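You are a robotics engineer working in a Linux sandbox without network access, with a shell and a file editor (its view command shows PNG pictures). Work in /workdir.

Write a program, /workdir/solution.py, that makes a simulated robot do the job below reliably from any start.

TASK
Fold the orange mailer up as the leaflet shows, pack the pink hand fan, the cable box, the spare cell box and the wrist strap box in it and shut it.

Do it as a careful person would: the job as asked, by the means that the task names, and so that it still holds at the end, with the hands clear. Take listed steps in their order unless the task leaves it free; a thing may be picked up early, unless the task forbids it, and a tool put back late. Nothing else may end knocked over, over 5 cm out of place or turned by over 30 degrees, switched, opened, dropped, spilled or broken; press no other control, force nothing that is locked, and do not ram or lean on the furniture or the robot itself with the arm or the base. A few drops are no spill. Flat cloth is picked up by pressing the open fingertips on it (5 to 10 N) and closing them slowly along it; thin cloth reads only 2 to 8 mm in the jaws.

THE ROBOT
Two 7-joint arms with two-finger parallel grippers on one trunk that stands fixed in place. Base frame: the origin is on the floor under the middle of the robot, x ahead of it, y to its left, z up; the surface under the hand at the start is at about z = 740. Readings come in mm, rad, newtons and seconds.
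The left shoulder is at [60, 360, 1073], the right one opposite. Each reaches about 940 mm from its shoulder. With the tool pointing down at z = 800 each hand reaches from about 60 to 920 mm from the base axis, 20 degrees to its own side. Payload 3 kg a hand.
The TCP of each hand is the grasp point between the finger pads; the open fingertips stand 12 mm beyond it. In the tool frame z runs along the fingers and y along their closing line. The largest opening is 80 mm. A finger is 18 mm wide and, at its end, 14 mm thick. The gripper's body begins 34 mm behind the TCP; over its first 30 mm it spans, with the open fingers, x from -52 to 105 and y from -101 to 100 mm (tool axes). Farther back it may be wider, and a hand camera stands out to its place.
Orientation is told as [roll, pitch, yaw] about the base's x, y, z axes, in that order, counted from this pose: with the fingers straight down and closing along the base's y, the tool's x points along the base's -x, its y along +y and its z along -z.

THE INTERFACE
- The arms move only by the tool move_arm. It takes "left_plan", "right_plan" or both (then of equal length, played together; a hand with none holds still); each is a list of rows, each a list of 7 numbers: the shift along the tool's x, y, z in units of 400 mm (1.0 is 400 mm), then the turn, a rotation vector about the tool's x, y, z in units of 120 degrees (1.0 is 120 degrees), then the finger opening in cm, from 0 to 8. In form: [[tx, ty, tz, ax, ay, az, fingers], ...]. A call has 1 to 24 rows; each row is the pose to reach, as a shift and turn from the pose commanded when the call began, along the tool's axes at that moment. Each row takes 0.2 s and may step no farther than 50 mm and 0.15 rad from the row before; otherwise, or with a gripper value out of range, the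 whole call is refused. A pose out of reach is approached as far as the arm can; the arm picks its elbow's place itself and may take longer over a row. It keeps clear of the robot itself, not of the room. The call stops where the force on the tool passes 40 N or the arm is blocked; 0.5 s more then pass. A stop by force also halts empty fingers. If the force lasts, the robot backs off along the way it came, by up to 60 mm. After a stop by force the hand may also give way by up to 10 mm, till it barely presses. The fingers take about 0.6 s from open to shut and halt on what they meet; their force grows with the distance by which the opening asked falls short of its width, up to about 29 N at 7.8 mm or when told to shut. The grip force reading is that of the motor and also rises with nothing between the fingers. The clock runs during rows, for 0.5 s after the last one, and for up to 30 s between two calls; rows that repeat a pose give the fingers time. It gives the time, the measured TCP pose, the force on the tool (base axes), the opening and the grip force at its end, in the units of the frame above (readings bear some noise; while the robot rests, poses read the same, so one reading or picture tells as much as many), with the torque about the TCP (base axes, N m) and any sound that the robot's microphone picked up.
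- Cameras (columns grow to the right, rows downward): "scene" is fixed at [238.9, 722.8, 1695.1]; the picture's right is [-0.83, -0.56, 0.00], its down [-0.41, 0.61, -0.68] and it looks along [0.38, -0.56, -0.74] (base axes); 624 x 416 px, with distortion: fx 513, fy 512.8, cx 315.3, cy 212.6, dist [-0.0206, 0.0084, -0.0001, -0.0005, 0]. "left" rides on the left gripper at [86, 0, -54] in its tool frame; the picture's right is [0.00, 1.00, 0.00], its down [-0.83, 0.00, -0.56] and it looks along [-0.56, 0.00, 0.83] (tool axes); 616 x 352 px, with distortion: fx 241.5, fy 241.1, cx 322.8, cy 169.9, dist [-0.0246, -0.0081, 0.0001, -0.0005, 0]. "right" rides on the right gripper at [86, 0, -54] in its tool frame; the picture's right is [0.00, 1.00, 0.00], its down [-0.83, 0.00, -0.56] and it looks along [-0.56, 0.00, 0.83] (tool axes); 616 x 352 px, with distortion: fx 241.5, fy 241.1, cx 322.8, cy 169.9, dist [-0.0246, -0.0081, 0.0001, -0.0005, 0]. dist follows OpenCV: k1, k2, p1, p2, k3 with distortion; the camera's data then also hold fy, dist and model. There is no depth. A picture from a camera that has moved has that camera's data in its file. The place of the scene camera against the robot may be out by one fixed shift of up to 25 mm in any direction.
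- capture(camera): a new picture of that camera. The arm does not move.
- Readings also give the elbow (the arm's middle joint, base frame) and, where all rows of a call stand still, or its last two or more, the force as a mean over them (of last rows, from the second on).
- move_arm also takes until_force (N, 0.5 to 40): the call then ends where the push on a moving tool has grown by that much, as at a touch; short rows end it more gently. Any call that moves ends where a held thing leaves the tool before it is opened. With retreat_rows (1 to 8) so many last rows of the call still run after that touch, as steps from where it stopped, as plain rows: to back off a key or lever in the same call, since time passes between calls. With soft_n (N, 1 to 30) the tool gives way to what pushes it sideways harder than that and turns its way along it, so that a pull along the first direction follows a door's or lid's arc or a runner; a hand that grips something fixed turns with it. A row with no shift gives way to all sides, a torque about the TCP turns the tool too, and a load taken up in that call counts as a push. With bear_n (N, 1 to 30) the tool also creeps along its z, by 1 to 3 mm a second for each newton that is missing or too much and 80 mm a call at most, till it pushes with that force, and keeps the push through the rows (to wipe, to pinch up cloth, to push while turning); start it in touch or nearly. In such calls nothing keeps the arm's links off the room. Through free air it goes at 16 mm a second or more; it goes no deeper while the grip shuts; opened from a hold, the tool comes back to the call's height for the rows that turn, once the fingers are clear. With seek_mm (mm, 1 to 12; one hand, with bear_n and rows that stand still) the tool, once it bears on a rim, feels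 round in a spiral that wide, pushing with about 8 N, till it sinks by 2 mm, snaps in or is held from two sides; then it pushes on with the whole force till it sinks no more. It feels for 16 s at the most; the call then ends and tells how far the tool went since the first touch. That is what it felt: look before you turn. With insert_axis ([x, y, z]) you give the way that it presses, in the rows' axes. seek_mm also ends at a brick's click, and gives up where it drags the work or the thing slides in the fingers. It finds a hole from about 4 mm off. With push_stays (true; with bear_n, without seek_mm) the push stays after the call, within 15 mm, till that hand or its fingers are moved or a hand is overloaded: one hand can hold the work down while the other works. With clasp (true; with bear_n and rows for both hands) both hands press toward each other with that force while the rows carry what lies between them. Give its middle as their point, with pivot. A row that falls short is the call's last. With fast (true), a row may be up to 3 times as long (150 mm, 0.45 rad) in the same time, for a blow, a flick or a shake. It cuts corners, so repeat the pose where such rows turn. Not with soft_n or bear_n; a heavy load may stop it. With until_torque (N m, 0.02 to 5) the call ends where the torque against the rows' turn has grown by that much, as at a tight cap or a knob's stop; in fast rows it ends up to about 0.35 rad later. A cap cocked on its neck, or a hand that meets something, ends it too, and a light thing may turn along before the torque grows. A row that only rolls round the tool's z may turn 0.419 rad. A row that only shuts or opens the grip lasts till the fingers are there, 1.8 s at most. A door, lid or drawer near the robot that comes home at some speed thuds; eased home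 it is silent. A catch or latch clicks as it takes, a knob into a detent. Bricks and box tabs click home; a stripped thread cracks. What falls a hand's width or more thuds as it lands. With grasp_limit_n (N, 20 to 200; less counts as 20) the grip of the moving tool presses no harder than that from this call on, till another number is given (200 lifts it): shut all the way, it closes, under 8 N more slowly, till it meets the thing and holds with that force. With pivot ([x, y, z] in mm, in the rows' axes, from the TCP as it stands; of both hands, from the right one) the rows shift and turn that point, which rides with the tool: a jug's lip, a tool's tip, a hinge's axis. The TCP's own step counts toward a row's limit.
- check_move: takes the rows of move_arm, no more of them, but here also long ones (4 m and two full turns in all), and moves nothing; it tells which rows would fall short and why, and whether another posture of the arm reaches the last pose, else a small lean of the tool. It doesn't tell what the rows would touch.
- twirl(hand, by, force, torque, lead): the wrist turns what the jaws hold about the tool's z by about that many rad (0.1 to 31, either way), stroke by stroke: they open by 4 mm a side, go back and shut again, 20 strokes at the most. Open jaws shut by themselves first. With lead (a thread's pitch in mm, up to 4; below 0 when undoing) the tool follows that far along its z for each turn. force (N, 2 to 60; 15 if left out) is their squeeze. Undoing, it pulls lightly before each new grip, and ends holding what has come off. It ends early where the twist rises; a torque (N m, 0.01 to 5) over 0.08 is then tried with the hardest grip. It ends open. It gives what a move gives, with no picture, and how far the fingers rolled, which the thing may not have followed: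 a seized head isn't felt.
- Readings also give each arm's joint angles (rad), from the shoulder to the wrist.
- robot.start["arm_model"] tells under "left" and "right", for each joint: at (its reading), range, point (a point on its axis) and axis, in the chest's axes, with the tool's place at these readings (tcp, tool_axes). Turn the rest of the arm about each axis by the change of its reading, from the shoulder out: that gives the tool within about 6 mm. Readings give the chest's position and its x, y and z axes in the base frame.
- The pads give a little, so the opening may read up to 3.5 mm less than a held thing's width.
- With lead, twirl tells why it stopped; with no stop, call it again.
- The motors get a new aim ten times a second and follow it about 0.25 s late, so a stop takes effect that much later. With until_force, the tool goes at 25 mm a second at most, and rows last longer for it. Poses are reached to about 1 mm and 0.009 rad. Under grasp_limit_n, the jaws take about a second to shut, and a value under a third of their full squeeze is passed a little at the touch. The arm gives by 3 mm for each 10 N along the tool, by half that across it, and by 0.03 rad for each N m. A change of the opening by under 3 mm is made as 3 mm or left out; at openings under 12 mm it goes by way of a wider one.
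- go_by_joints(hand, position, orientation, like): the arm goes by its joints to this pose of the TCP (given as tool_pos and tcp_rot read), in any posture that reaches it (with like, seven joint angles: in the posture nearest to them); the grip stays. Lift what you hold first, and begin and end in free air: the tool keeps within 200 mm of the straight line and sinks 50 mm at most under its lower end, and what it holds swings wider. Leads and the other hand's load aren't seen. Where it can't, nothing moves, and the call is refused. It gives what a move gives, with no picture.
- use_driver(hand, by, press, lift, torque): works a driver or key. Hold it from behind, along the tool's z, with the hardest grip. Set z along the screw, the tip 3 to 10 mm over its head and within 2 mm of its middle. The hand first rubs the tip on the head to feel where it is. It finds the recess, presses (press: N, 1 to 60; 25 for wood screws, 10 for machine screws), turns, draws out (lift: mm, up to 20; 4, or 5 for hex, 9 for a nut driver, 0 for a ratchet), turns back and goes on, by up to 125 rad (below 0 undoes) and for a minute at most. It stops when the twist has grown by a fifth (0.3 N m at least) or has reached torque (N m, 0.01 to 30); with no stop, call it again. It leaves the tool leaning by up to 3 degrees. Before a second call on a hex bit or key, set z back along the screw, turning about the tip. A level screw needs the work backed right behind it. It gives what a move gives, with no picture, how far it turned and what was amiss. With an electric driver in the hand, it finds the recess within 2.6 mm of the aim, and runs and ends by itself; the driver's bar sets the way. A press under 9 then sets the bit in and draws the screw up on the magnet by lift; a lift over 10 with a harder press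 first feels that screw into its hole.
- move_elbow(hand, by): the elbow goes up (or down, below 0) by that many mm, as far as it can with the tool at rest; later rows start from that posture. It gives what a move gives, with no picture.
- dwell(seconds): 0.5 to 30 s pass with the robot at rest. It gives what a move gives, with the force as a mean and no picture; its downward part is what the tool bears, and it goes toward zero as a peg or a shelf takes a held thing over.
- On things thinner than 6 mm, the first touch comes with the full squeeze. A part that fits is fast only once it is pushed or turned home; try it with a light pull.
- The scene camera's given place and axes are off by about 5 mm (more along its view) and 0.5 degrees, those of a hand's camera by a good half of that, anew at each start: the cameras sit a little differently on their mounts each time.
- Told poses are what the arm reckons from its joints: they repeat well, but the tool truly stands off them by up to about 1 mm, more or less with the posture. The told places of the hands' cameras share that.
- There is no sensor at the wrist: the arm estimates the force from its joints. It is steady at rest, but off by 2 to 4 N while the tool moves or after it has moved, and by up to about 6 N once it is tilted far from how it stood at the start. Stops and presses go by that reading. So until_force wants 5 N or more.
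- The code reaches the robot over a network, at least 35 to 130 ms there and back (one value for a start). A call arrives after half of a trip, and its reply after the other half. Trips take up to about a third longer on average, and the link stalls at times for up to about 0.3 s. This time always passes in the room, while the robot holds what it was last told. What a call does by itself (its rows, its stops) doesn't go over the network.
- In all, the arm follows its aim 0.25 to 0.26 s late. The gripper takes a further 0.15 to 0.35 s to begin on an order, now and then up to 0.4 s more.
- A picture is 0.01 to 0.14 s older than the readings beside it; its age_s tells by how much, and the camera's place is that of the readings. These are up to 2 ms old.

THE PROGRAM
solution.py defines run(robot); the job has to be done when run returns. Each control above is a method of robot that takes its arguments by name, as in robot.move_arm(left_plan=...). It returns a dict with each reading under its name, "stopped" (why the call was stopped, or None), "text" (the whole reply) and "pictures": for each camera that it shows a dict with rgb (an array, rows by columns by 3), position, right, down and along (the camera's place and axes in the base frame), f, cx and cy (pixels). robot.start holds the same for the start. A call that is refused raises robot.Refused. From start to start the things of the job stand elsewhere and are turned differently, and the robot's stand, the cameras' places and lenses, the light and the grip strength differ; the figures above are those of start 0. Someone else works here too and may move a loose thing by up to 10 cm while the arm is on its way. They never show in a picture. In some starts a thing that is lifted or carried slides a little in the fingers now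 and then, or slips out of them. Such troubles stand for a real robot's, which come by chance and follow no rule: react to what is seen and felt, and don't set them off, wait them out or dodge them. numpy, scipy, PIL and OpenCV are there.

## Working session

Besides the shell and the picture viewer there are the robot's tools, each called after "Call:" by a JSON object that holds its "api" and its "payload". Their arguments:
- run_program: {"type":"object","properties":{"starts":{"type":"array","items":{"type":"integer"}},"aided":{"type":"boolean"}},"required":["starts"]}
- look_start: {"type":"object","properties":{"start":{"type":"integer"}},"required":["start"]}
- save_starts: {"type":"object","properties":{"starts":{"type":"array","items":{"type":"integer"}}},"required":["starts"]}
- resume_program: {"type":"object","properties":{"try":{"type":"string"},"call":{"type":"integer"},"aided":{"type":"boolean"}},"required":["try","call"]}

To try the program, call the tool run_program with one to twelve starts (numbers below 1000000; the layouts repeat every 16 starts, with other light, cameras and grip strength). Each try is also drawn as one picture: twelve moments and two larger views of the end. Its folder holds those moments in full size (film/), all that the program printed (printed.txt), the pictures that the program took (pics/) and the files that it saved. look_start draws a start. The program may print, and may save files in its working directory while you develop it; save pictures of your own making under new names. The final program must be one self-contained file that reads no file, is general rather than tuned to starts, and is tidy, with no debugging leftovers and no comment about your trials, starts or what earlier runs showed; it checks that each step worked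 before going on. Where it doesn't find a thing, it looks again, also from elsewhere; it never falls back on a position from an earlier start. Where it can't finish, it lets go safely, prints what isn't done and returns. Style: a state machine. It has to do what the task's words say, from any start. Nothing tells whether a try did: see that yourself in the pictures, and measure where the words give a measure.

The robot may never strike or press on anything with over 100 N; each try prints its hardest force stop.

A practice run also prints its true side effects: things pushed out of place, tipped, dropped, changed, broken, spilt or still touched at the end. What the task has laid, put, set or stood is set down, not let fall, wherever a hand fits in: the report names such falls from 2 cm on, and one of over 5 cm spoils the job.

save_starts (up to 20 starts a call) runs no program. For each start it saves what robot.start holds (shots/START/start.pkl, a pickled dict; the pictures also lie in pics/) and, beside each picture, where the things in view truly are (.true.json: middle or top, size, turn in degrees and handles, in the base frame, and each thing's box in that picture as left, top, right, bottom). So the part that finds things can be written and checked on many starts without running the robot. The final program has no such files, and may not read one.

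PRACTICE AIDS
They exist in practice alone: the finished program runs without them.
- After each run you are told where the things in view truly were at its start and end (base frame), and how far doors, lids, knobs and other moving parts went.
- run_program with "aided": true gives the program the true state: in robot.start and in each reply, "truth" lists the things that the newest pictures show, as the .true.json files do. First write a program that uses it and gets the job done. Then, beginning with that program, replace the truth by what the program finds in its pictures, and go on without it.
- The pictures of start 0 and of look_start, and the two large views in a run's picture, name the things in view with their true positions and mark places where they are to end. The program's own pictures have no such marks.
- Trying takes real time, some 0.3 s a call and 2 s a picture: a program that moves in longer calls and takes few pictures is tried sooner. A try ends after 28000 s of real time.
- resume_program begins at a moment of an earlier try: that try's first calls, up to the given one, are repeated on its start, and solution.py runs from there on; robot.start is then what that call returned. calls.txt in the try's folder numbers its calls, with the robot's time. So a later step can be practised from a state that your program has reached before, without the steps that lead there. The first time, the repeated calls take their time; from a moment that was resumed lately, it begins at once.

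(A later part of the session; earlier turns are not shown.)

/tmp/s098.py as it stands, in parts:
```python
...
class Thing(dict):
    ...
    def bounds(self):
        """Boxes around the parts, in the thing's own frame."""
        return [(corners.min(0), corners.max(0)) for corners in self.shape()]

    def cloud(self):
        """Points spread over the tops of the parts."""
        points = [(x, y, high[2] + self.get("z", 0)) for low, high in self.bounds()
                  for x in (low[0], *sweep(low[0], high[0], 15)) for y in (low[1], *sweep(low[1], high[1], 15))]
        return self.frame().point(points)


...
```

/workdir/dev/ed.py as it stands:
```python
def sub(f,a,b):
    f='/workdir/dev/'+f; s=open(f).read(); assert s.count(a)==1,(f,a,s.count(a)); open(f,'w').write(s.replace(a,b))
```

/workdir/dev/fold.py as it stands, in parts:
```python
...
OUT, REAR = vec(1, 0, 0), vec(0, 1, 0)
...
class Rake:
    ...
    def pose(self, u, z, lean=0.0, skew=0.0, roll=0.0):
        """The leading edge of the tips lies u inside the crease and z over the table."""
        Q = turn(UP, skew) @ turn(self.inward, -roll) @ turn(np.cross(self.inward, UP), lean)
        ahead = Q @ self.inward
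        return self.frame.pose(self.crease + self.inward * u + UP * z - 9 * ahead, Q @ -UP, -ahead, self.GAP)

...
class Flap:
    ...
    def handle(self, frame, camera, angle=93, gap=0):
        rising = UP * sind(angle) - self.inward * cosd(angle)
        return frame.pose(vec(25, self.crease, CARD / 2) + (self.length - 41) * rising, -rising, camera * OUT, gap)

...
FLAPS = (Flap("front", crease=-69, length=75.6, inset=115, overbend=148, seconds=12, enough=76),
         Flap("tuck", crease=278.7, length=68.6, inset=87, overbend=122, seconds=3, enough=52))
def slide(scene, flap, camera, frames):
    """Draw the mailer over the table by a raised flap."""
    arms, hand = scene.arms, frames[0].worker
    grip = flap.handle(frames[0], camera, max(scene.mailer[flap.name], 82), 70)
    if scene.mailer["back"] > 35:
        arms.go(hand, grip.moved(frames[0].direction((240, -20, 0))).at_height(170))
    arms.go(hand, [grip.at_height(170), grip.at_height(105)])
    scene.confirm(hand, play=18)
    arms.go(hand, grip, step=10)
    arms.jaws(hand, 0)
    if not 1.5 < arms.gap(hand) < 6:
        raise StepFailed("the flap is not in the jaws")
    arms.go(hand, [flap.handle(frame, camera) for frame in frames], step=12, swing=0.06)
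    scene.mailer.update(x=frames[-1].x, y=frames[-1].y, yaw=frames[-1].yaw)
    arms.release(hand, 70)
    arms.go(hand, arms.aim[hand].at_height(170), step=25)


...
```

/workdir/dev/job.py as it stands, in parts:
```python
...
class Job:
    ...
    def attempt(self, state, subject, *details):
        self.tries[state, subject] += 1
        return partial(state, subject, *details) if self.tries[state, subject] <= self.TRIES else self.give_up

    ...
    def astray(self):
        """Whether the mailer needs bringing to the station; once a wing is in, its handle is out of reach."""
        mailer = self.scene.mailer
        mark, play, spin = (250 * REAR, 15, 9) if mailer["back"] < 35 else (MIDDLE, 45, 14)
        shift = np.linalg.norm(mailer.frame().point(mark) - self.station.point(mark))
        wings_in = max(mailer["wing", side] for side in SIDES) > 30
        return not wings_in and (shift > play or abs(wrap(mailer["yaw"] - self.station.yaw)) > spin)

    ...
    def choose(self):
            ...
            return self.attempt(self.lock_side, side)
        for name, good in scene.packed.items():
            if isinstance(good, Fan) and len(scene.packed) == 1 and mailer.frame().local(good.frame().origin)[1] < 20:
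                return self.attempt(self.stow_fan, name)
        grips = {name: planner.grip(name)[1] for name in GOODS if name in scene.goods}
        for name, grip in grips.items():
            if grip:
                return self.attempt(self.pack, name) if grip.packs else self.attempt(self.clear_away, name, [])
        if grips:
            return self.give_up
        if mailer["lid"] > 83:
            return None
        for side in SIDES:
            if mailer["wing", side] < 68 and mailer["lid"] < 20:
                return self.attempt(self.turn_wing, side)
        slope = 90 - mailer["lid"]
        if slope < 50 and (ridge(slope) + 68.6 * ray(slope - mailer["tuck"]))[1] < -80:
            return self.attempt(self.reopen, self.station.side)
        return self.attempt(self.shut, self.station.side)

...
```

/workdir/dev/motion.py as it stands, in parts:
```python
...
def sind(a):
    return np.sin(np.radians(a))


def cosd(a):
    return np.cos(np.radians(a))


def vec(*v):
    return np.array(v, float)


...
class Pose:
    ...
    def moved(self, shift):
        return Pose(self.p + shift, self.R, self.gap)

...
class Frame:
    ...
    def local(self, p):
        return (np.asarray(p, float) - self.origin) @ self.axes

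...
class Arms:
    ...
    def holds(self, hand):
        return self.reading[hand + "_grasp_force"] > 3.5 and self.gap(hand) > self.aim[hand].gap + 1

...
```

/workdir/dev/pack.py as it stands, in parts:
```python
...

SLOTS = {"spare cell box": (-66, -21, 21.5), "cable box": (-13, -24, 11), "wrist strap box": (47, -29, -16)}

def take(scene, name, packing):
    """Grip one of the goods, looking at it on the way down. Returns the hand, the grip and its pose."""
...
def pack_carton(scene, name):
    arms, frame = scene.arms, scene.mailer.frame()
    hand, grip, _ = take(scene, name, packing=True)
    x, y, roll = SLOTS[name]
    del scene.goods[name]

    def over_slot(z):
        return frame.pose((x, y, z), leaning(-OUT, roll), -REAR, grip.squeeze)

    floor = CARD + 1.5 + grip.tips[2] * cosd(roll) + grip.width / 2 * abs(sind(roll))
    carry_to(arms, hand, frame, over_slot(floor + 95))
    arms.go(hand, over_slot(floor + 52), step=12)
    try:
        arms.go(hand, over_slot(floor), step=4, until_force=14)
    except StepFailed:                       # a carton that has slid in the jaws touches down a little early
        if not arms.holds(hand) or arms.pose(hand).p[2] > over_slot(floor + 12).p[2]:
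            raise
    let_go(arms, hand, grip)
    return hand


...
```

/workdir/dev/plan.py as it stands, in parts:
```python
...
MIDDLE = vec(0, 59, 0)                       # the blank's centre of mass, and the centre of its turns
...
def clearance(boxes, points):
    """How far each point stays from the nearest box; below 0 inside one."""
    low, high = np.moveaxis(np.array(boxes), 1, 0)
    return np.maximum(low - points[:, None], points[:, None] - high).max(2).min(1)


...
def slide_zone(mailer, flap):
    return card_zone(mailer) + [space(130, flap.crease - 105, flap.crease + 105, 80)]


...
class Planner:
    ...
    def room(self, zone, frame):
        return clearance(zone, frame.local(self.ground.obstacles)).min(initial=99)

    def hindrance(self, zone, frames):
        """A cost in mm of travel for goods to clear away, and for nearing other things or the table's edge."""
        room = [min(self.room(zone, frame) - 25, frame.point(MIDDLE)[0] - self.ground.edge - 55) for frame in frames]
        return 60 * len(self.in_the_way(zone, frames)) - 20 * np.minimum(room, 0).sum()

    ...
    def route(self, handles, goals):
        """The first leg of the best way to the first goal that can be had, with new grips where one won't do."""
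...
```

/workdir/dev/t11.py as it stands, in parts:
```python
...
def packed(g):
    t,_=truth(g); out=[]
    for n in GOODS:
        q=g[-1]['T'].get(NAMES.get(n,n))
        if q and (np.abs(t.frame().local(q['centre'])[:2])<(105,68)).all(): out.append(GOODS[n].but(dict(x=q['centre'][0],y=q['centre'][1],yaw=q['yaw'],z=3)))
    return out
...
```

```bash
cd /workdir && cat dev/plan.py && sed -n '/^## 472/,$p' runs/100_start8008/log.txt | grep -v 'l\[-[23]' | cut -c1-160
```

```text
from itertools import chain, islice, product, takewhile
from scene import *
# ---------------------------------------------------------------- planning
# A zone is a list of boxes, in the mailer's frame, that the card or the hands will pass through.

MARGIN = 12.0
MIDDLE = vec(0, 59, 0)                       # the blank's centre of mass, and the centre of its turns

# What a fold has to leave: spare reach, room from other things, and how far the arms may cross.
Leg = namedtuple("Leg", "flap camera frames")
Leeway = namedtuple("Leeway", "reach room crossing")
AMPLE, ENOUGH = Leeway(35, 10, 0.15), Leeway(12, -10, 0.2)
SCANT = Leeway(12, -50, 0.2), Leeway(-12, -50, 0.2), Leeway(-30, -50, 0.2), Leeway(-12, -90, 0.37), Leeway(-55, -90, 0.37)


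def space(half_width, y0, y1, underside=0):
    return vec(-half_width, min(y0, y1), underside), vec(half_width, max(y0, y1), 1000)


STATION_ZONE = [space(100, 0, 350), space(175, -145, 272), space(262, -165, 185), space(310, -50, 50),
                space(335, -105, 105, 45), space(410, -25, 25, 40), space(430, -105, 175, 90), space(110, 0, 385, 90)]


def clearance(boxes, points):
    """How far each point stays from the nearest box; below 0 inside one."""
    low, high = np.moveaxis(np.array(boxes), 1, 0)
    return np.maximum(low - points[:, None], points[:, None] - high).max(2).min(1)


def hand_parts(gap):
    """Boxes in the tool frame around fingers, body, socket and camera, and the room above them."""
    return [((-9, -gap / 2 - 15, -40), (9, gap / 2 + 15, TIP)), ((-31, -101, -300), (31, 101, -34)),
            ((-52, -18, -300), (0, 18, -45)), ((0, -16, -300), (105, 16, -47))]


def card_zone(mailer):
    return [(low, vec(*high[:2], 1000)) for low, high in mailer.bounds()]


def rake_zone(flap):
    def beyond(distance):
        return flap.crease - flap.inward[1] * (flap.length + distance)

    return [space(60, 0, beyond(32)), space(120, 0, beyond(75), 45), space(45, 0, beyond(135), 40)]


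def flap_zone(mailer, flap):
    return card_zone(mailer) + rake_zone(flap)


def slide_zone(mailer, flap):
    return card_zone(mailer) + [space(130, flap.crease - 105, flap.crease + 105, 80)]


def longest_hold(flap, frames):
    """Yields the grip on this flap that leads the mailer farthest along the frames, if any does."""
    own_side = -1 if frames[len(frames) // 2].point((0, flap.crease, 0))[1] > 0 else 1
    legs = [Leg(flap, camera, list(takewhile(lambda f: comfortable(f.worker, flap.handle(f, camera, 86), 8),
                                             (frame.on(side) for frame in frames))))
            for side, camera in product((own_side, -own_side), SIDES)]
    best = max(legs, key=lambda leg: len(leg.frames))
    if len(best.frames) > 1:
        yield best


class Planner:
    """Chooses where the mailer is worked on, how it gets there and where goods wait."""

    def __init__(self, scene):
        self.scene, self.mailer, self.ground = scene, scene.mailer, scene.ground
        self.clouds = {name: good.cloud() for name, good in scene.goods.items()}

    def in_the_way(self, zone, frames):
        return [name for name, cloud in self.clouds.items()
                if any(clearance(zone, frame.local(cloud)).min() < MARGIN for frame in frames)]

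    def room(self, zone, frame):
        return clearance(zone, frame.local(self.ground.obstacles)).min(initial=99)

    def hindrance(self, zone, frames):
        """A cost in mm of travel for goods to clear away, and for nearing other things or the table's edge."""
        room = [min(self.room(zone, frame) - 25, frame.point(MIDDLE)[0] - self.ground.edge - 55) for frame in frames]
        return 60 * len(self.in_the_way(zone, frames)) - 20 * np.minimum(room, 0).sum()

    def station(self):
        """The place, square to the robot, where the box is erected, packed and shut."""
        frames = [Frame(x, y, -90, 1 if y <= 0 else -1) for x in range(440, 541, 10) for y in range(-90, 61, 10)]
        frames = [f for f in frames if spare_reach(f.worker, tuck_grip(f, 0, 97)) > 5]
        return min(frames, key=lambda f: abs(f.x - 505) + abs(f.y) / 2 + 10 * max(0, self.ground.edge + 85 - f.x)
                   + self.hindrance(STATION_ZONE, [f]))

    def can_fold(self, flap, frame, leeway):
        pin, (spare, room, crossing) = flap.pinned(frame), leeway
        return (frame.side * frame.direction(flap.inward)[1] > -crossing and pin.p[0] > self.ground.edge + 20 + spare
                and all(comfortable(frame.worker, flap.raked(frame, a), spare) for a in (30, 10, flap.overbend))
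                and comfortable(frame.helper, pin, spare) and self.room(rake_zone(flap), frame) > room)

    def place_to_fold(self, flap, station):
        """A place where this flap can be raised, not far off the way to the station."""
        ends = self.mailer.frame(), station

        def travel(frame):
            return sum(np.hypot(np.linalg.norm(frame.point(MIDDLE) - end.point(MIDDLE)), 3 * wrap(frame.yaw - end.yaw))
                       for end in ends)

        frames = [Frame(x, y, yaw, side) for x in range(380, 641, 20) for y in range(-200, 161, 30)
                  for yaw in range(-180, 180, 12) for side in SIDES]
        workable = islice((f for f in sorted(frames, key=travel) if self.can_fold(flap, f, AMPLE)), 120)
        zone = flap_zone(self.mailer, flap)
        return sorted(workable, key=lambda f: travel(f) + self.hindrance(zone, [f]))

    def paths(self, goal):
        """Ways for the mailer to the goal, each as its extra length and its frames."""
        start = self.mailer.frame()
        spin, shift = wrap(goal.yaw - start.yaw), goal.point(MIDDLE) - start.point(MIDDLE)
        for detour in product((0, -40, 40, -80, 80), repeat=2):
            frames = []
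            for t in np.linspace(0, 1, 9):
                middle = start.point(MIDDLE) + t * shift + sind(180 * t) * vec(*detour, 0)
                frames.append(Frame(*(middle - turn(UP, start.yaw + t * spin) @ MIDDLE)[:2], start.yaw + t * spin))
            yield np.hypot(*detour), frames

    def route(self, handles, goals):
        """The first leg of the best way to the first goal that can be had, with new grips where one won't do."""
        for goal in goals:
            routes = []
            for cost, frames in self.paths(goal):
                legs = []
                while len(frames) > 1 and (holds := [leg for flap in handles for leg in longest_hold(flap, frames)]):
                    costs = [self.hindrance(slide_zone(self.mailer, leg.flap), frames) - 30 * len(leg.frames) for leg in holds]
                    legs.append(holds[np.argmin(costs)])
                    frames = frames[len(legs[-1].frames) - 1:]
                if len(frames) == 1:
                    cost += sum(150 + self.hindrance(slide_zone(self.mailer, leg.flap), leg.frames) for leg in legs)
                    routes.append((cost, legs[0]))
            if routes:
                return min(routes, key=lambda route: route[0])[1]
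        raise StepFailed("the mailer can't be brought into reach")

    def crowding(self, pose, points, room):
        """By how much a hand at this pose would come nearer to the points than it should."""
        return max(0, room - clearance(hand_parts(pose.gap), (points - pose.p) @ pose.R).min(initial=room))

    def grip(self, name, place=None):
        """The best way to take one of the goods, as (hand, grip, pose); grips fit for packing come first."""
        good, choices = place or self.scene.goods[name], []
        others = np.vstack([self.mailer.cloud(), *(cloud for other, cloud in self.clouds.items() if other != name)])
        hand = HANDS[int(good["y"] < self.mailer["y"])]
        for grip, play, lean in product(good.grips(), (28, 12), (0, 12, -12, 24, -24)):
            pose = good.frame().pose(grip.tips, leaning(grip.camera, lean), grip.camera, min(80, grip.width + play))
            if comfortable(hand, pose, 0) and not self.crowding(pose, others, 3):
                grip = grip._replace(packs=grip.packs and not lean)
                rank = self.crowding(pose, self.ground.obstacles, 3), not grip.packs, abs(lean), -play, pose.R[0, 0]
                choices.append((rank, hand, grip, pose))
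        return min(choices, key=lambda choice: choice[0], default=(None,) * 4)[1:]

    def parking(self, name, hand, pose, claims):
        """The nearest place for one of the goods outside all claims, each a zone with its frames, and the
        pose there of the hand that holds it. On a crowded table the last claim and some margin are given up."""
        good, card = self.scene.goods[name], self.mailer.bounds()
        others = [(other.bounds(), other.frame()) for other in self.scene.goods.values() if other is not good]

        def held(place):
            return Pose(place.frame().point(good.frame().local(pose.p)), turn(UP, place["yaw"] - good["yaw"]) @ pose.R, pose.gap)

        def is_free(claims, margin, place):
            if not comfortable(hand, held(place), 10):
                return False
            cloud = place.frame().point(good.frame().local(self.clouds[name]))
            on_the_way = np.vstack([t * cloud + (1 - t) * self.clouds[name] for t in (0.4, 0.7)])
            return (self.ground.is_free(cloud, 2.5 * margin)
                    and all(clearance(zone, frame.local(cloud)).min() > 2 * margin for zone, frames in claims for frame in frames)
                    and all(clearance(bounds, frame.local(cloud)).min() > 3 * margin for bounds, frame in others)
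                    and clearance(card, self.mailer.frame().local(on_the_way)).min() > margin
                    and not self.crowding(held(place), self.ground.obstacles, margin))

        def is_handy(place):
            taker, grip, taking = self.grip(name, place)
            return (grip and grip.packs and comfortable(taker, taking, 30)
                    and not self.crowding(taking, self.ground.obstacles, MARGIN))

        for kept, margin, far in ((claims, MARGIN, 320), (claims[:-1], 0.7 * MARGIN, 480)):
            moves = product(range(-far, far + 1, 16), range(-far, far + 1, 16), range(-75, 76, 25))
            places = (good.moved(move).but({"yaw": good["yaw"] + move[2]}) for move in sorted(moves, key=np.linalg.norm))
            free = list(islice(filter(partial(is_free, kept, margin), places), 200))
            for place in chain(filter(is_handy, free), free):
                return place, held(place)
        raise StepFailed(f"there is no free spot for the {name}")
## 472 pack(wrist strap box) t=812
473  r[427.4,96.7,199.9]F[-2,-3,1]g62 
474  r[426.0,96.9,109.8]F[0,-3,1]g62 
475  r[426.3,96.8,109.8]F[0,-2,0]g62 
477  r[428.9,98.1,55.4]F[-1,-3,1]g62 
479  r[428.1,97.6,50.8]F[-1,-2,3]g62 
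480  r[428.3,98.0,19.8]F[-2,-3,3]g62 
481  r[428.4,97.8,19.7]F[-2,-3,3]g33 
482  r[326.9,-51.9,127.7]F[-2,-1,0]g33 
483  r[56.3,-30.1,122.9]F[1,-2,1]g32  rJ3=2.12 rsw-22 !stopped in row 12 (right hand): the held thing left the tool; the commanded pose is now the measured one
## FAIL pack(wrist strap box): stopped in row 12 (right hand): the held thing left the tool; the commanded pose is now the measured one
## 483 recover t=836
486  r[56.3,-30.1,123.0]F[2,-2,1]g48  rJ3=2.12 rsw-22
487  r[44.5,-30.0,175.9]F[0,-2,-2]g48  rJ3=1.96 rsw-18
490  r[301.2,20.5,389.7]F[-3,-1,2]g80  rJ3=2.05 rsw75
491  r[301.2,20.7,389.8]F[-1,-2,3]g80 
492  r[300.8,20.5,271.7]F[-2,-2,2]g80 
493  r[301.1,20.8,271.5]F[-1,-1,2]g80 
  seen 490,-37,-91 agree 0.92 err 0.6,2.4,-0.5 
## 500 search_goods(3) t=858
501  r[267.1,-52.1,211.5]F[-1,-1,-1]g80 
502  r[-3.0,-49.8,149.6]F[0,0,1]g80 
503  r[12.1,-49.5,152.4]F[-2,-2,1]g80 
505  r[-23.1,-49.3,151.7]F[-1,-3,0]g80 
507  r[-58.1,-49.3,151.7]F[0,-1,0]g80 
509  r[267.0,-52.6,211.4]F[-1,-2,1]g80 
  seen 490,-36,-90 agree 0.92 err 0.7,2.8,-0.4 
## 525 clear_away(wrist strap box) t=888
526  r[148.1,-38.1,200.1]F[-1,-1,2]g80 
527  r[147.4,-38.9,108.8]F[-3,-1,1]g80 
528  r[147.7,-38.8,108.8]F[-3,-1,2]g80 
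530  r[145.0,-39.6,54.6]F[-2,0,2]g80 
## FAIL clear_away(wrist strap box): the hand can't get at the wrist strap box
## 531 recover t=898
534  r[145.1,-39.6,54.6]F[-2,0,2]g80 
535  r[162.7,-44.7,105.5]F[-2,0,1]g80 
  seen 490,-36,-90 agree 0.93 err 0.7,2.7,-0.5 
## 544 give_up t=912
547  r[300.0,20.8,271.5]F[-1,0,1]g80 
548  r[311.8,20.4,325.8]F[-2,0,0]g80 
## end 549
```

```bash
cd /workdir && grep -H "FAIL.*held thing" runs/*/log.txt | sed -E 's/runs\/([0-9a-z_]+)\/log.txt:## FAIL ([^:]*):.*row ([0-9]+).*/\1 \2/' | awk '{r=$1; $1=""; a[r]=a[r]";"$0} END{for(k in a) print k a[k]}' | sort; echo; grep -l "pack(hand fan)" runs/*/log.txt | wc -l; grep -c "held thing" runs/08[0-8]*/printed.txt | grep -v ':0' | tr '\n' ' '; echo; grep -h -B1 "FAIL.*held thing" runs/*/log.txt | grep -oE '^[0-9]+ +[lr]\[[^]]*\]' | awk '{print $2}' | tr '\n' ' '
```

```text
065_start35; pack(wrist strap box)
065_start37; pack(spare cell box)
068_start49; pack(wrist strap box)
076_start83; pack(wrist strap box)
079_start110; pack(wrist strap box)
079_start116; pack(spare cell box)
089_start8008; pack(spare cell box); pack(spare cell box); pack(wrist strap box)
100_start201; pack(spare cell box)
100_start8008; pack(wrist strap box)

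65
runs/080_start120/printed.txt:1 runs/080_start127/printed.txt:2 runs/081_start131/printed.txt:1 runs/082_start6004/printed.txt:1 runs/082_start7005/printed.txt:3 runs/087_start207/printed.txt:2 runs/088_start16004/printed.txt:1 runs/088_start16012/printed.txt:3 
r[323.0,213.9,125.7] r[330.6,-77.3,126.5] r[328.9,98.5,128.4] r[250.1,-43.7,127.0] r[114.9,-34.8,124.3] r[470.9,10.4,87.6] r[166.7,-39.0,125.3] r[158.4,-37.9,125.0] r[328.3,36.3,128.1] r[253.1,-47.9,125.8] r[56.3,-30.1,122.9] 
```

```bash
cd /workdir/dev && python - <<'P'
from ed import sub
sub('plan.py','''    def crowding(self, pose, points, room):''','''    def distance(self, name, frame):
        """How far one of the goods would lie from the card with the mailer at this place."""
        return clearance(self.mailer.bounds(), frame.local(self.clouds[name])).min()

    def way_aside(self, name):
        """A short slide of the folded box that leaves the hand more room at one of the goods."""
        zone = slide_zone(self.mailer, FLAPS[0])
        goals = [self.mailer.moved((55 * cosd(a), 55 * sind(a))).frame() for a in range(0, 360, 45)]
        return self.route(FLAPS[:1], sorted(goals, key=lambda f: self.hindrance(zone, [f]) - self.distance(name, f)))

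    def crowding(self, pose, points, room):''')
sub('job.py','''        mark, play, spin = (250 * REAR, 15, 9) if mailer["back"] < 35 else (MIDDLE, 45, 14)
''','''        packing = len(self.scene.latched) == 2 and self.scene.goods
        mark, play, spin = (250 * REAR, 15, 9) if mailer["back"] < 35 else (MIDDLE, 130 if packing else 45, 14)
''')
sub('job.py','''        if grips:
            return self.give_up
''','''        if grips:
            hemmed_in = [name for name in grips if planner.distance(name, mailer.frame()) < 70]
            return self.attempt(self.move_mailer, *planner.way_aside(hemmed_in[0])) if hemmed_in else self.give_up
''')
sub('fold.py','[flap.handle(frame, camera) for frame in frames]','[flap.handle(frame, camera, 90 if scene.latched else 93) for frame in frames]')
sub('pack.py','''SLOTS = {"spare cell box": (-66, -21, 21.5), "cable box": (-13, -24, 11), "wrist strap box": (47, -29, -16)}''',
'''SLOTS = (-66, 21.5), (-13, 11), (47, -16)    # places for the cartons along the front wall, with the hand's lean at each''')
sub('pack.py','''    arms, frame = scene.arms, scene.mailer.frame()
    hand, grip, _ = take(scene, name, packing=True)
    x, y, roll = SLOTS[name]
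    del scene.goods[name]
''','''    """Set a carton down in the first slot that is free, or else in the one with the most room."""
    arms, frame = scene.arms, scene.mailer.frame()
    hand, grip, _ = take(scene, name, packing=True)
    taken = vec(*(x for good in scene.packed.values() if isinstance(good, Carton) for x in frame.local(good.cloud())[:, 0]))
    x, roll = max(SLOTS, key=lambda slot: np.abs(taken - slot[0]).min(initial=28))
    y = np.interp(scene.goods.pop(name)["size"][0], [50, 60, 70], [-29, -24, -21])
''')
sub('pack.py','''    except StepFailed:                       # a carton that has slid in the jaws touches down a little early
        if not arms.holds(hand) or arms.pose(hand).p[2] > over_slot(floor + 12).p[2]:''','''    except StepFailed:                       # it may touch down early, having slid in the jaws or come on another carton
        if not arms.holds(hand) or arms.pose(hand).p[2] > over_slot(floor + 30).p[2]:''')
P
cd .. && ls runs/100_start8008/state5* && dev/use "resume=('100_start8008',544),maxrec=8"
```

```text
runs/100_start8008/state500.pkl
runs/100_start8008/state525.pkl
runs/100_start8008/state544.pkl
```

Call:
{"api": "resume_program", "payload": {"try": "100_start8008", "call": 544, "aided": true}}

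```text
start 8008: the program ran to its end; ended at 1354 s after 251 calls; force stops 3, the hardest at 45 N; side effects: none; picture: runs/101_start8008/film.png
truly, at the start (base frame, mm): orange mailer middle [449.0, -10.0, 741.0], turned -107.0 degrees; pink hand fan middle [357.0, 358.0, 765.0], turned 38.0 degrees; orange mailer inside top [453.0, -12.0, 743.0], turned -107.0 degrees; cable box middle [349.0, -369.0, 750.0], turned -157.0 degrees; spare cell box middle [522.0, -360.0, 752.0], turned 44.0 degrees; wrist strap box middle [585.0, -467.0, 749.0], turned 107.0 degrees; orange mailer left outer wall middle [492.0, 134.0, 741.0], turned to 0.0 degrees (shut 90.0, open 0.0); orange mailer left back ear middle [590.0, 95.0, 741.0], turned to 0.0 degrees (shut 90.0, open 0.0); orange mailer back wall middle [551.0, -41.0, 741.0], turned to -0.0 degrees (shut 90.0, open 0.0); orange mailer left wall top middle [504.0, 173.0, 741.0], turned to 0.0 degrees (shut 90.0, open 0.0); orange mailer left front ear middle [389.0, 155.0, 741.0], turned to -0.0 degrees (shut 90.0, open 0.0); orange mailer front wall middle [347.0, 20.0, 741.0], turned to 0.0 degrees (shut 90.0, open 0.0); orange mailer left inner wall middle [516.0, 212.0, 741.0], turned to 0.0 degrees (shut 90.0, open 0.0); orange mailer left lid wing middle [690.0, 53.0, 741.0], turned to 0.0 degrees (shut 90.0, open 0.0); orange mailer lid middle [651.0, -71.0, 741.0], turned to -0.0 degrees (shut 90.0, open 0.0); orange mailer right outer wall middle [405.0, -155.0, 741.0], turned to -0.0 degrees (shut 90.0, open 0.0)
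truly, at the end (base frame, mm): orange mailer left wall top middle [490.0, 69.0, 816.0], turned to 94.5 degrees (shut 90.0, open 0.0); orange mailer right wall top middle [488.0, -151.0, 817.0], turned to 79.0 degrees (shut 90.0, open 0.0); orange mailer left outer wall middle [490.0, 73.0, 779.0], turned to 89.7 degrees (shut 90.0, open 0.0); orange mailer right outer wall middle [488.0, -154.0, 779.0], turned to 89.7 degrees (shut 90.0, open 0.0); orange mailer left inner wall middle [489.0, 66.0, 779.0], turned to 85.7 degrees (shut 90.0, open 0.0); orange mailer right inner wall middle [488.0, -147.0, 781.0], turned to 100.3 degrees (shut 90.0, open 0.0); mailer leaflet middle [784.0, 399.0, 873.0], turned -78.0 degrees; orange mailer lid middle [490.0, -41.0, 814.0], turned to 91.5 degrees (shut 90.0, open 0.0); orange mailer front wall middle [419.0, -40.0, 779.0], turned to 89.3 degrees (shut 90.0, open 0.0); blue cell middle [563.0, 626.0, 776.0], turned -93.0 degrees
truly, parts that move: orange mailer left outer wall turns from 90 (shut) to 0 (open) degrees: 0 at the start, 0 to 90.3 on the way, 89.7 at the end; orange mailer left back ear turns from 90 (shut) to 0 (open) degrees: 0 at the start, -21.3 to 141.6 on the way, 89.6 at the end; orange mailer back wall turns from 90 (shut) to 0 (open) degrees: -0 at the start, -0 to 145.2 on the way, 90.5 at the end; orange mailer left wall top turns from 90 (shut) to 0 (open) degrees: 0 at the start, 0 to 99.3 on the way, 94.5 at the end; orange mailer left front ear turns from 90 (shut) to 0 (open) degrees: -0 at the start, -21.9 to 145.7 on the way, 89.6 at the end; orange mailer front wall turns from 90 (shut) to 0 (open) degrees: 0 at the start, 0 to 144.5 on the way, 89.3 at the end; orange mailer left inner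 wall turns from 90 (shut) to 0 (open) degrees: 0 at the start, 0 to 109.5 on the way, 85.7 at the end; orange mailer left lid wing turns from 90 (shut) to 0 (open) degrees: 0 at the start, 0 to 143.6 on the way, 88.4 at the end
FAIL move_mailer(front) the mailer has been moved
FAIL move_mailer(front) the mailer has been moved
FAIL shut(1) stopped in row 15 (right hand): the force on the tool passed its limit
```

```bash
cd /workdir && cp dev/old/solution_087.py solution.py && dev/s 101 && awk '/^## .*move_mailer/{on=1} /^  seen/{if(on)print; on=0} on{print substr($0,1,150)}' runs/101_start8008/log.txt | grep -v 'l\[-[23].* r\['
```

```text
== runs/101_start8008
 | 544 mv(front) | FAIL mv(front): the mailer has been moved | 547 recover ERR0.7,2.6,-0.5 A0.92 | 560 mv(front) A0.89 | 583 park(strap) ERR0.1,3.2,-0.5 A0.88 | 611 pack(strap) A0.92 | 643 mv(front) | FAIL mv(front): the mailer has been moved | 646 recover | 659 mv(front) A0.89 | 682 wing(1) A0.89 | 708 wing(-1) A0.90 | 727 shut(1) | FAIL shut(1): stopped in row 15 (right hand): the force on the tool passed its limit at 45 N (t | 750 recover lid=73/72 Lw=75/89 | 766 shut(1) lid=88/92 Lw=77/88 | end 795
## 544 move_mailer(front) t=912
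545  r[261.7,-91.8,169.7]F[-1,-1,2]g70 F=90 Rfe=90
546  r[20.8,-69.1,104.6]F[-1,-2,0]g70 B=89 Lfe=90
547  cap Lin=89
## FAIL move_mailer(front): the mailer has been moved
## 547 recover t=916
548  r[21.1,-69.2,104.7]F[-1,-3,1]g70 
549  r[21.7,-69.6,159.9]F[-1,-2,-1]g70 
550  l[-306.4,20.8,271.5]F[0,-1,2]g80 
551  l[-317.8,20.7,325.6]F[1,-1,0]g80 
  seen 490,-36,-90 agree 0.92 err 0.7,2.6,-0.5 
## 560 move_mailer(front) t=932
561  r[261.6,-91.1,170.2]F[0,0,1]g70 
562  r[22.2,-69.2,104.3]F[0,-1,0]g70 
564  r[21.6,-68.6,48.2]F[-1,-1,2]g70 
565  r[21.7,-68.7,48.0]F[-1,-2,2]g3 
566  r[22.2,-68.3,47.9]F[2,-3,2]g3 M[489,15,741]-91t0  rsw12
567  r[20.8,-68.6,48.0]F[1,-3,2]g70 M[489,15,741]-90t0  rsw12
568  r[20.8,-68.5,48.1]F[-1,-2,0]g70  rsw12
569  r[21.3,-68.0,169.6]F[0,-2,-1]g70 
  seen 489,17,-91 agree 0.89 err 0.5,2.1,-0.6 
## 643 move_mailer(front) t=1047
644  r[261.9,-92.2,169.4]F[-1,-1,0]g70 
645  r[21.6,-69.5,105.7]F[-1,-2,1]g70 
## FAIL move_mailer(front): the mailer has been moved
## 646 recover t=1054
647  l[-306.0,20.0,271.3]F[0,-1,1]g80 
648  l[-318.2,20.2,325.3]F[1,-1,0]g80 
649  r[22.2,-68.8,104.6]F[-1,-4,2]g70 
650  r[22.1,-69.1,160.1]F[0,-1,0]g70 
  seen 489,16,-91 agree 0.93 err 0.3,1.3,-0.6 
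## 659 move_mailer(front) t=1067
660  r[263.0,-92.0,169.6]F[0,-1,1]g70 
661  r[22.3,-69.6,104.7]F[-1,-1,2]g70 
663  r[23.5,-68.9,47.8]F[-1,-3,1]g70 
664  r[24.8,-68.6,47.7]F[-1,-4,1]g3 M[489,15,741]-91t0 
665  r[25.3,-68.7,48.0]F[-1,-2,1]g3 M[490,-40,741]-90t0 
666  r[24.9,-68.7,48.3]F[0,-3,1]g70 
667  r[24.9,-68.8,48.4]F[0,-3,0]g70 
668  r[25.3,-69.7,169.7]F[1,-2,-2]g70 
  seen 490,-39,-90 agree 0.89 err 0.4,0.9,0.0 
```

```bash
cd /workdir; ls; ls runs | tail -8; wc -l dev/*.py | tail -40
```

```text
__pycache__
dev
pics
runs
shots
solution.py
start0
v
097_start201
098_start8008
099_start8008
100_start111
100_start201
100_start8008
100_start94
101_start8008
   198 dev/plan.py
    19 dev/probe_clamp.py
    20 dev/probe_clampB.py
     3 dev/probe_state.py
    11 dev/probe_unwind.py
   116 dev/scene.py
    33 dev/shape.py
    45 dev/shots.py
   280 dev/sight.py
    14 dev/st.py
    13 dev/t1.py
    19 dev/t10.py
    31 dev/t11.py
    16 dev/t12.py
    25 dev/t13.py
    10 dev/t14.py
    19 dev/t15.py
    29 dev/t16.py
    16 dev/t17.py
    52 dev/t18.py
     4 dev/t19.py
    16 dev/t2.py
    20 dev/t20.py
    22 dev/t21.py
    17 dev/t22.py
    23 dev/t23.py
     9 dev/t24.py
    16 dev/t25.py
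    18 dev/t26.py
    18 dev/t27.py
    18 dev/t3.py
     7 dev/t4.py
    24 dev/t5.py
     6 dev/t6.py
    10 dev/t7.py
    12 dev/t8.py
    11 dev/t9.py
    26 dev/util.py
    65 dev/wrap.py
  2787 total
```

```bash
cd /workdir; ls runs/101*; grep -n -i "seen\|slot\|shut\|stop" runs/101*/log.txt | head -60; cat runs/101*/printed.txt | tail -40
```

```text
calls.txt
film
film.png
joints.txt
log.txt
pics
printed.txt
solution.py
state544.pkl
state560.pkl
state583.pkl
state611.pkl
state643.pkl
state659.pkl
state682.pkl
state708.pkl
state727.pkl
state766.pkl
state795.pkl
view547.pkl
view555.pkl
view556.pkl
view559.pkl
view560.pkl
view563.pkl
view571.pkl
view572.pkl
view575.pkl
view576.pkl
view578.pkl
view579.pkl
view582.pkl
view583.pkl
view587.pkl
view589.pkl
view599.pkl
view600.pkl
view603.pkl
view604.pkl
view606.pkl
view607.pkl
view610.pkl
view611.pkl
view615.pkl
view617.pkl
view623.pkl
view631.pkl
view634.pkl
view635.pkl
view642.pkl
view643.pkl
view646.pkl
view654.pkl
view655.pkl
view658.pkl
view659.pkl
view662.pkl
view670.pkl
view671.pkl
view674.pkl
view675.pkl
view677.pkl
view678.pkl
view681.pkl
view682.pkl
view684.pkl
view694.pkl
view695.pkl
view699.pkl
view700.pkl
view702.pkl
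view703.pkl
view707.pkl
view708.pkl
view710.pkl
view721.pkl
view722.pkl
view726.pkl
view727.pkl
view730.pkl
view761.pkl
view762.pkl
view765.pkl
view766.pkl
view769.pkl
view788.pkl
view789.pkl
view794.pkl
view795.pkl
17:  seen 490,-36,-90 agree 0.92 err 0.7,2.6,-0.5 
33:  seen 489,17,-91 agree 0.89 err 0.5,2.1,-0.6 
53:  seen 489,18,-90 agree 0.88 err 0.1,3.2,-0.5 
65:625  r[-65.4,-28.2,47.9]F[-2,0,1]g34  rsw21 !stopped in row 11 (right hand): the force on the tool changed by as much as was asked; the commanded pose now lies on the row's line,as far along as 
79:  seen 489,17,-91 agree 0.92 err 0.2,2.2,-0.6  hand[-8, 27] spar[-72, 18] cabl[-27, -25] wris[-95, -27]
94:  seen 489,16,-91 agree 0.93 err 0.3,1.3,-0.6 
110:  seen 490,-39,-90 agree 0.89 err 0.4,0.9,0.0 
129:  seen 490,-39,-90 agree 0.89 err -0.2,1.0,0.0 Rw=87/86
145:  seen 491,-39,-90 agree 0.90 err 0.5,0.5,-0.3 Lw=87/85
146:## 727 shut(1) t=1200
168:750  r[-28.1,-60.4,116.0]F[-3,-1,3]g71 Lin=91 lid=72 tuck=102 !stopped in row 15 (right hand): the force on the tool passed its limit at 45 N (the readings are from after the stop); the commanded pose is now the m
169:## FAIL shut(1): stopped in row 15 (right hand): the force on the tool passed its limit at 45 N (the readings are from after the stop); the commanded pose is now the measured one
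183:  seen 489,-42,-90 agree 0.96 err -0.1,-1.4,-0.4 lid=73/72 tuck=98/102 Rw=90/89 Lw=75/89
184:## 766 shut(1) t=1288
209:  seen 489,-42,-90 agree 0.96 err 0.2,-0.5,-0.2 lid=88/92 tuck=88/nan Rw=85/nan Lw=77/88
FAIL move_mailer(front) the mailer has been moved
FAIL move_mailer(front) the mailer has been moved
FAIL shut(1) stopped in row 15 (right hand): the force on the tool passed its limit
```

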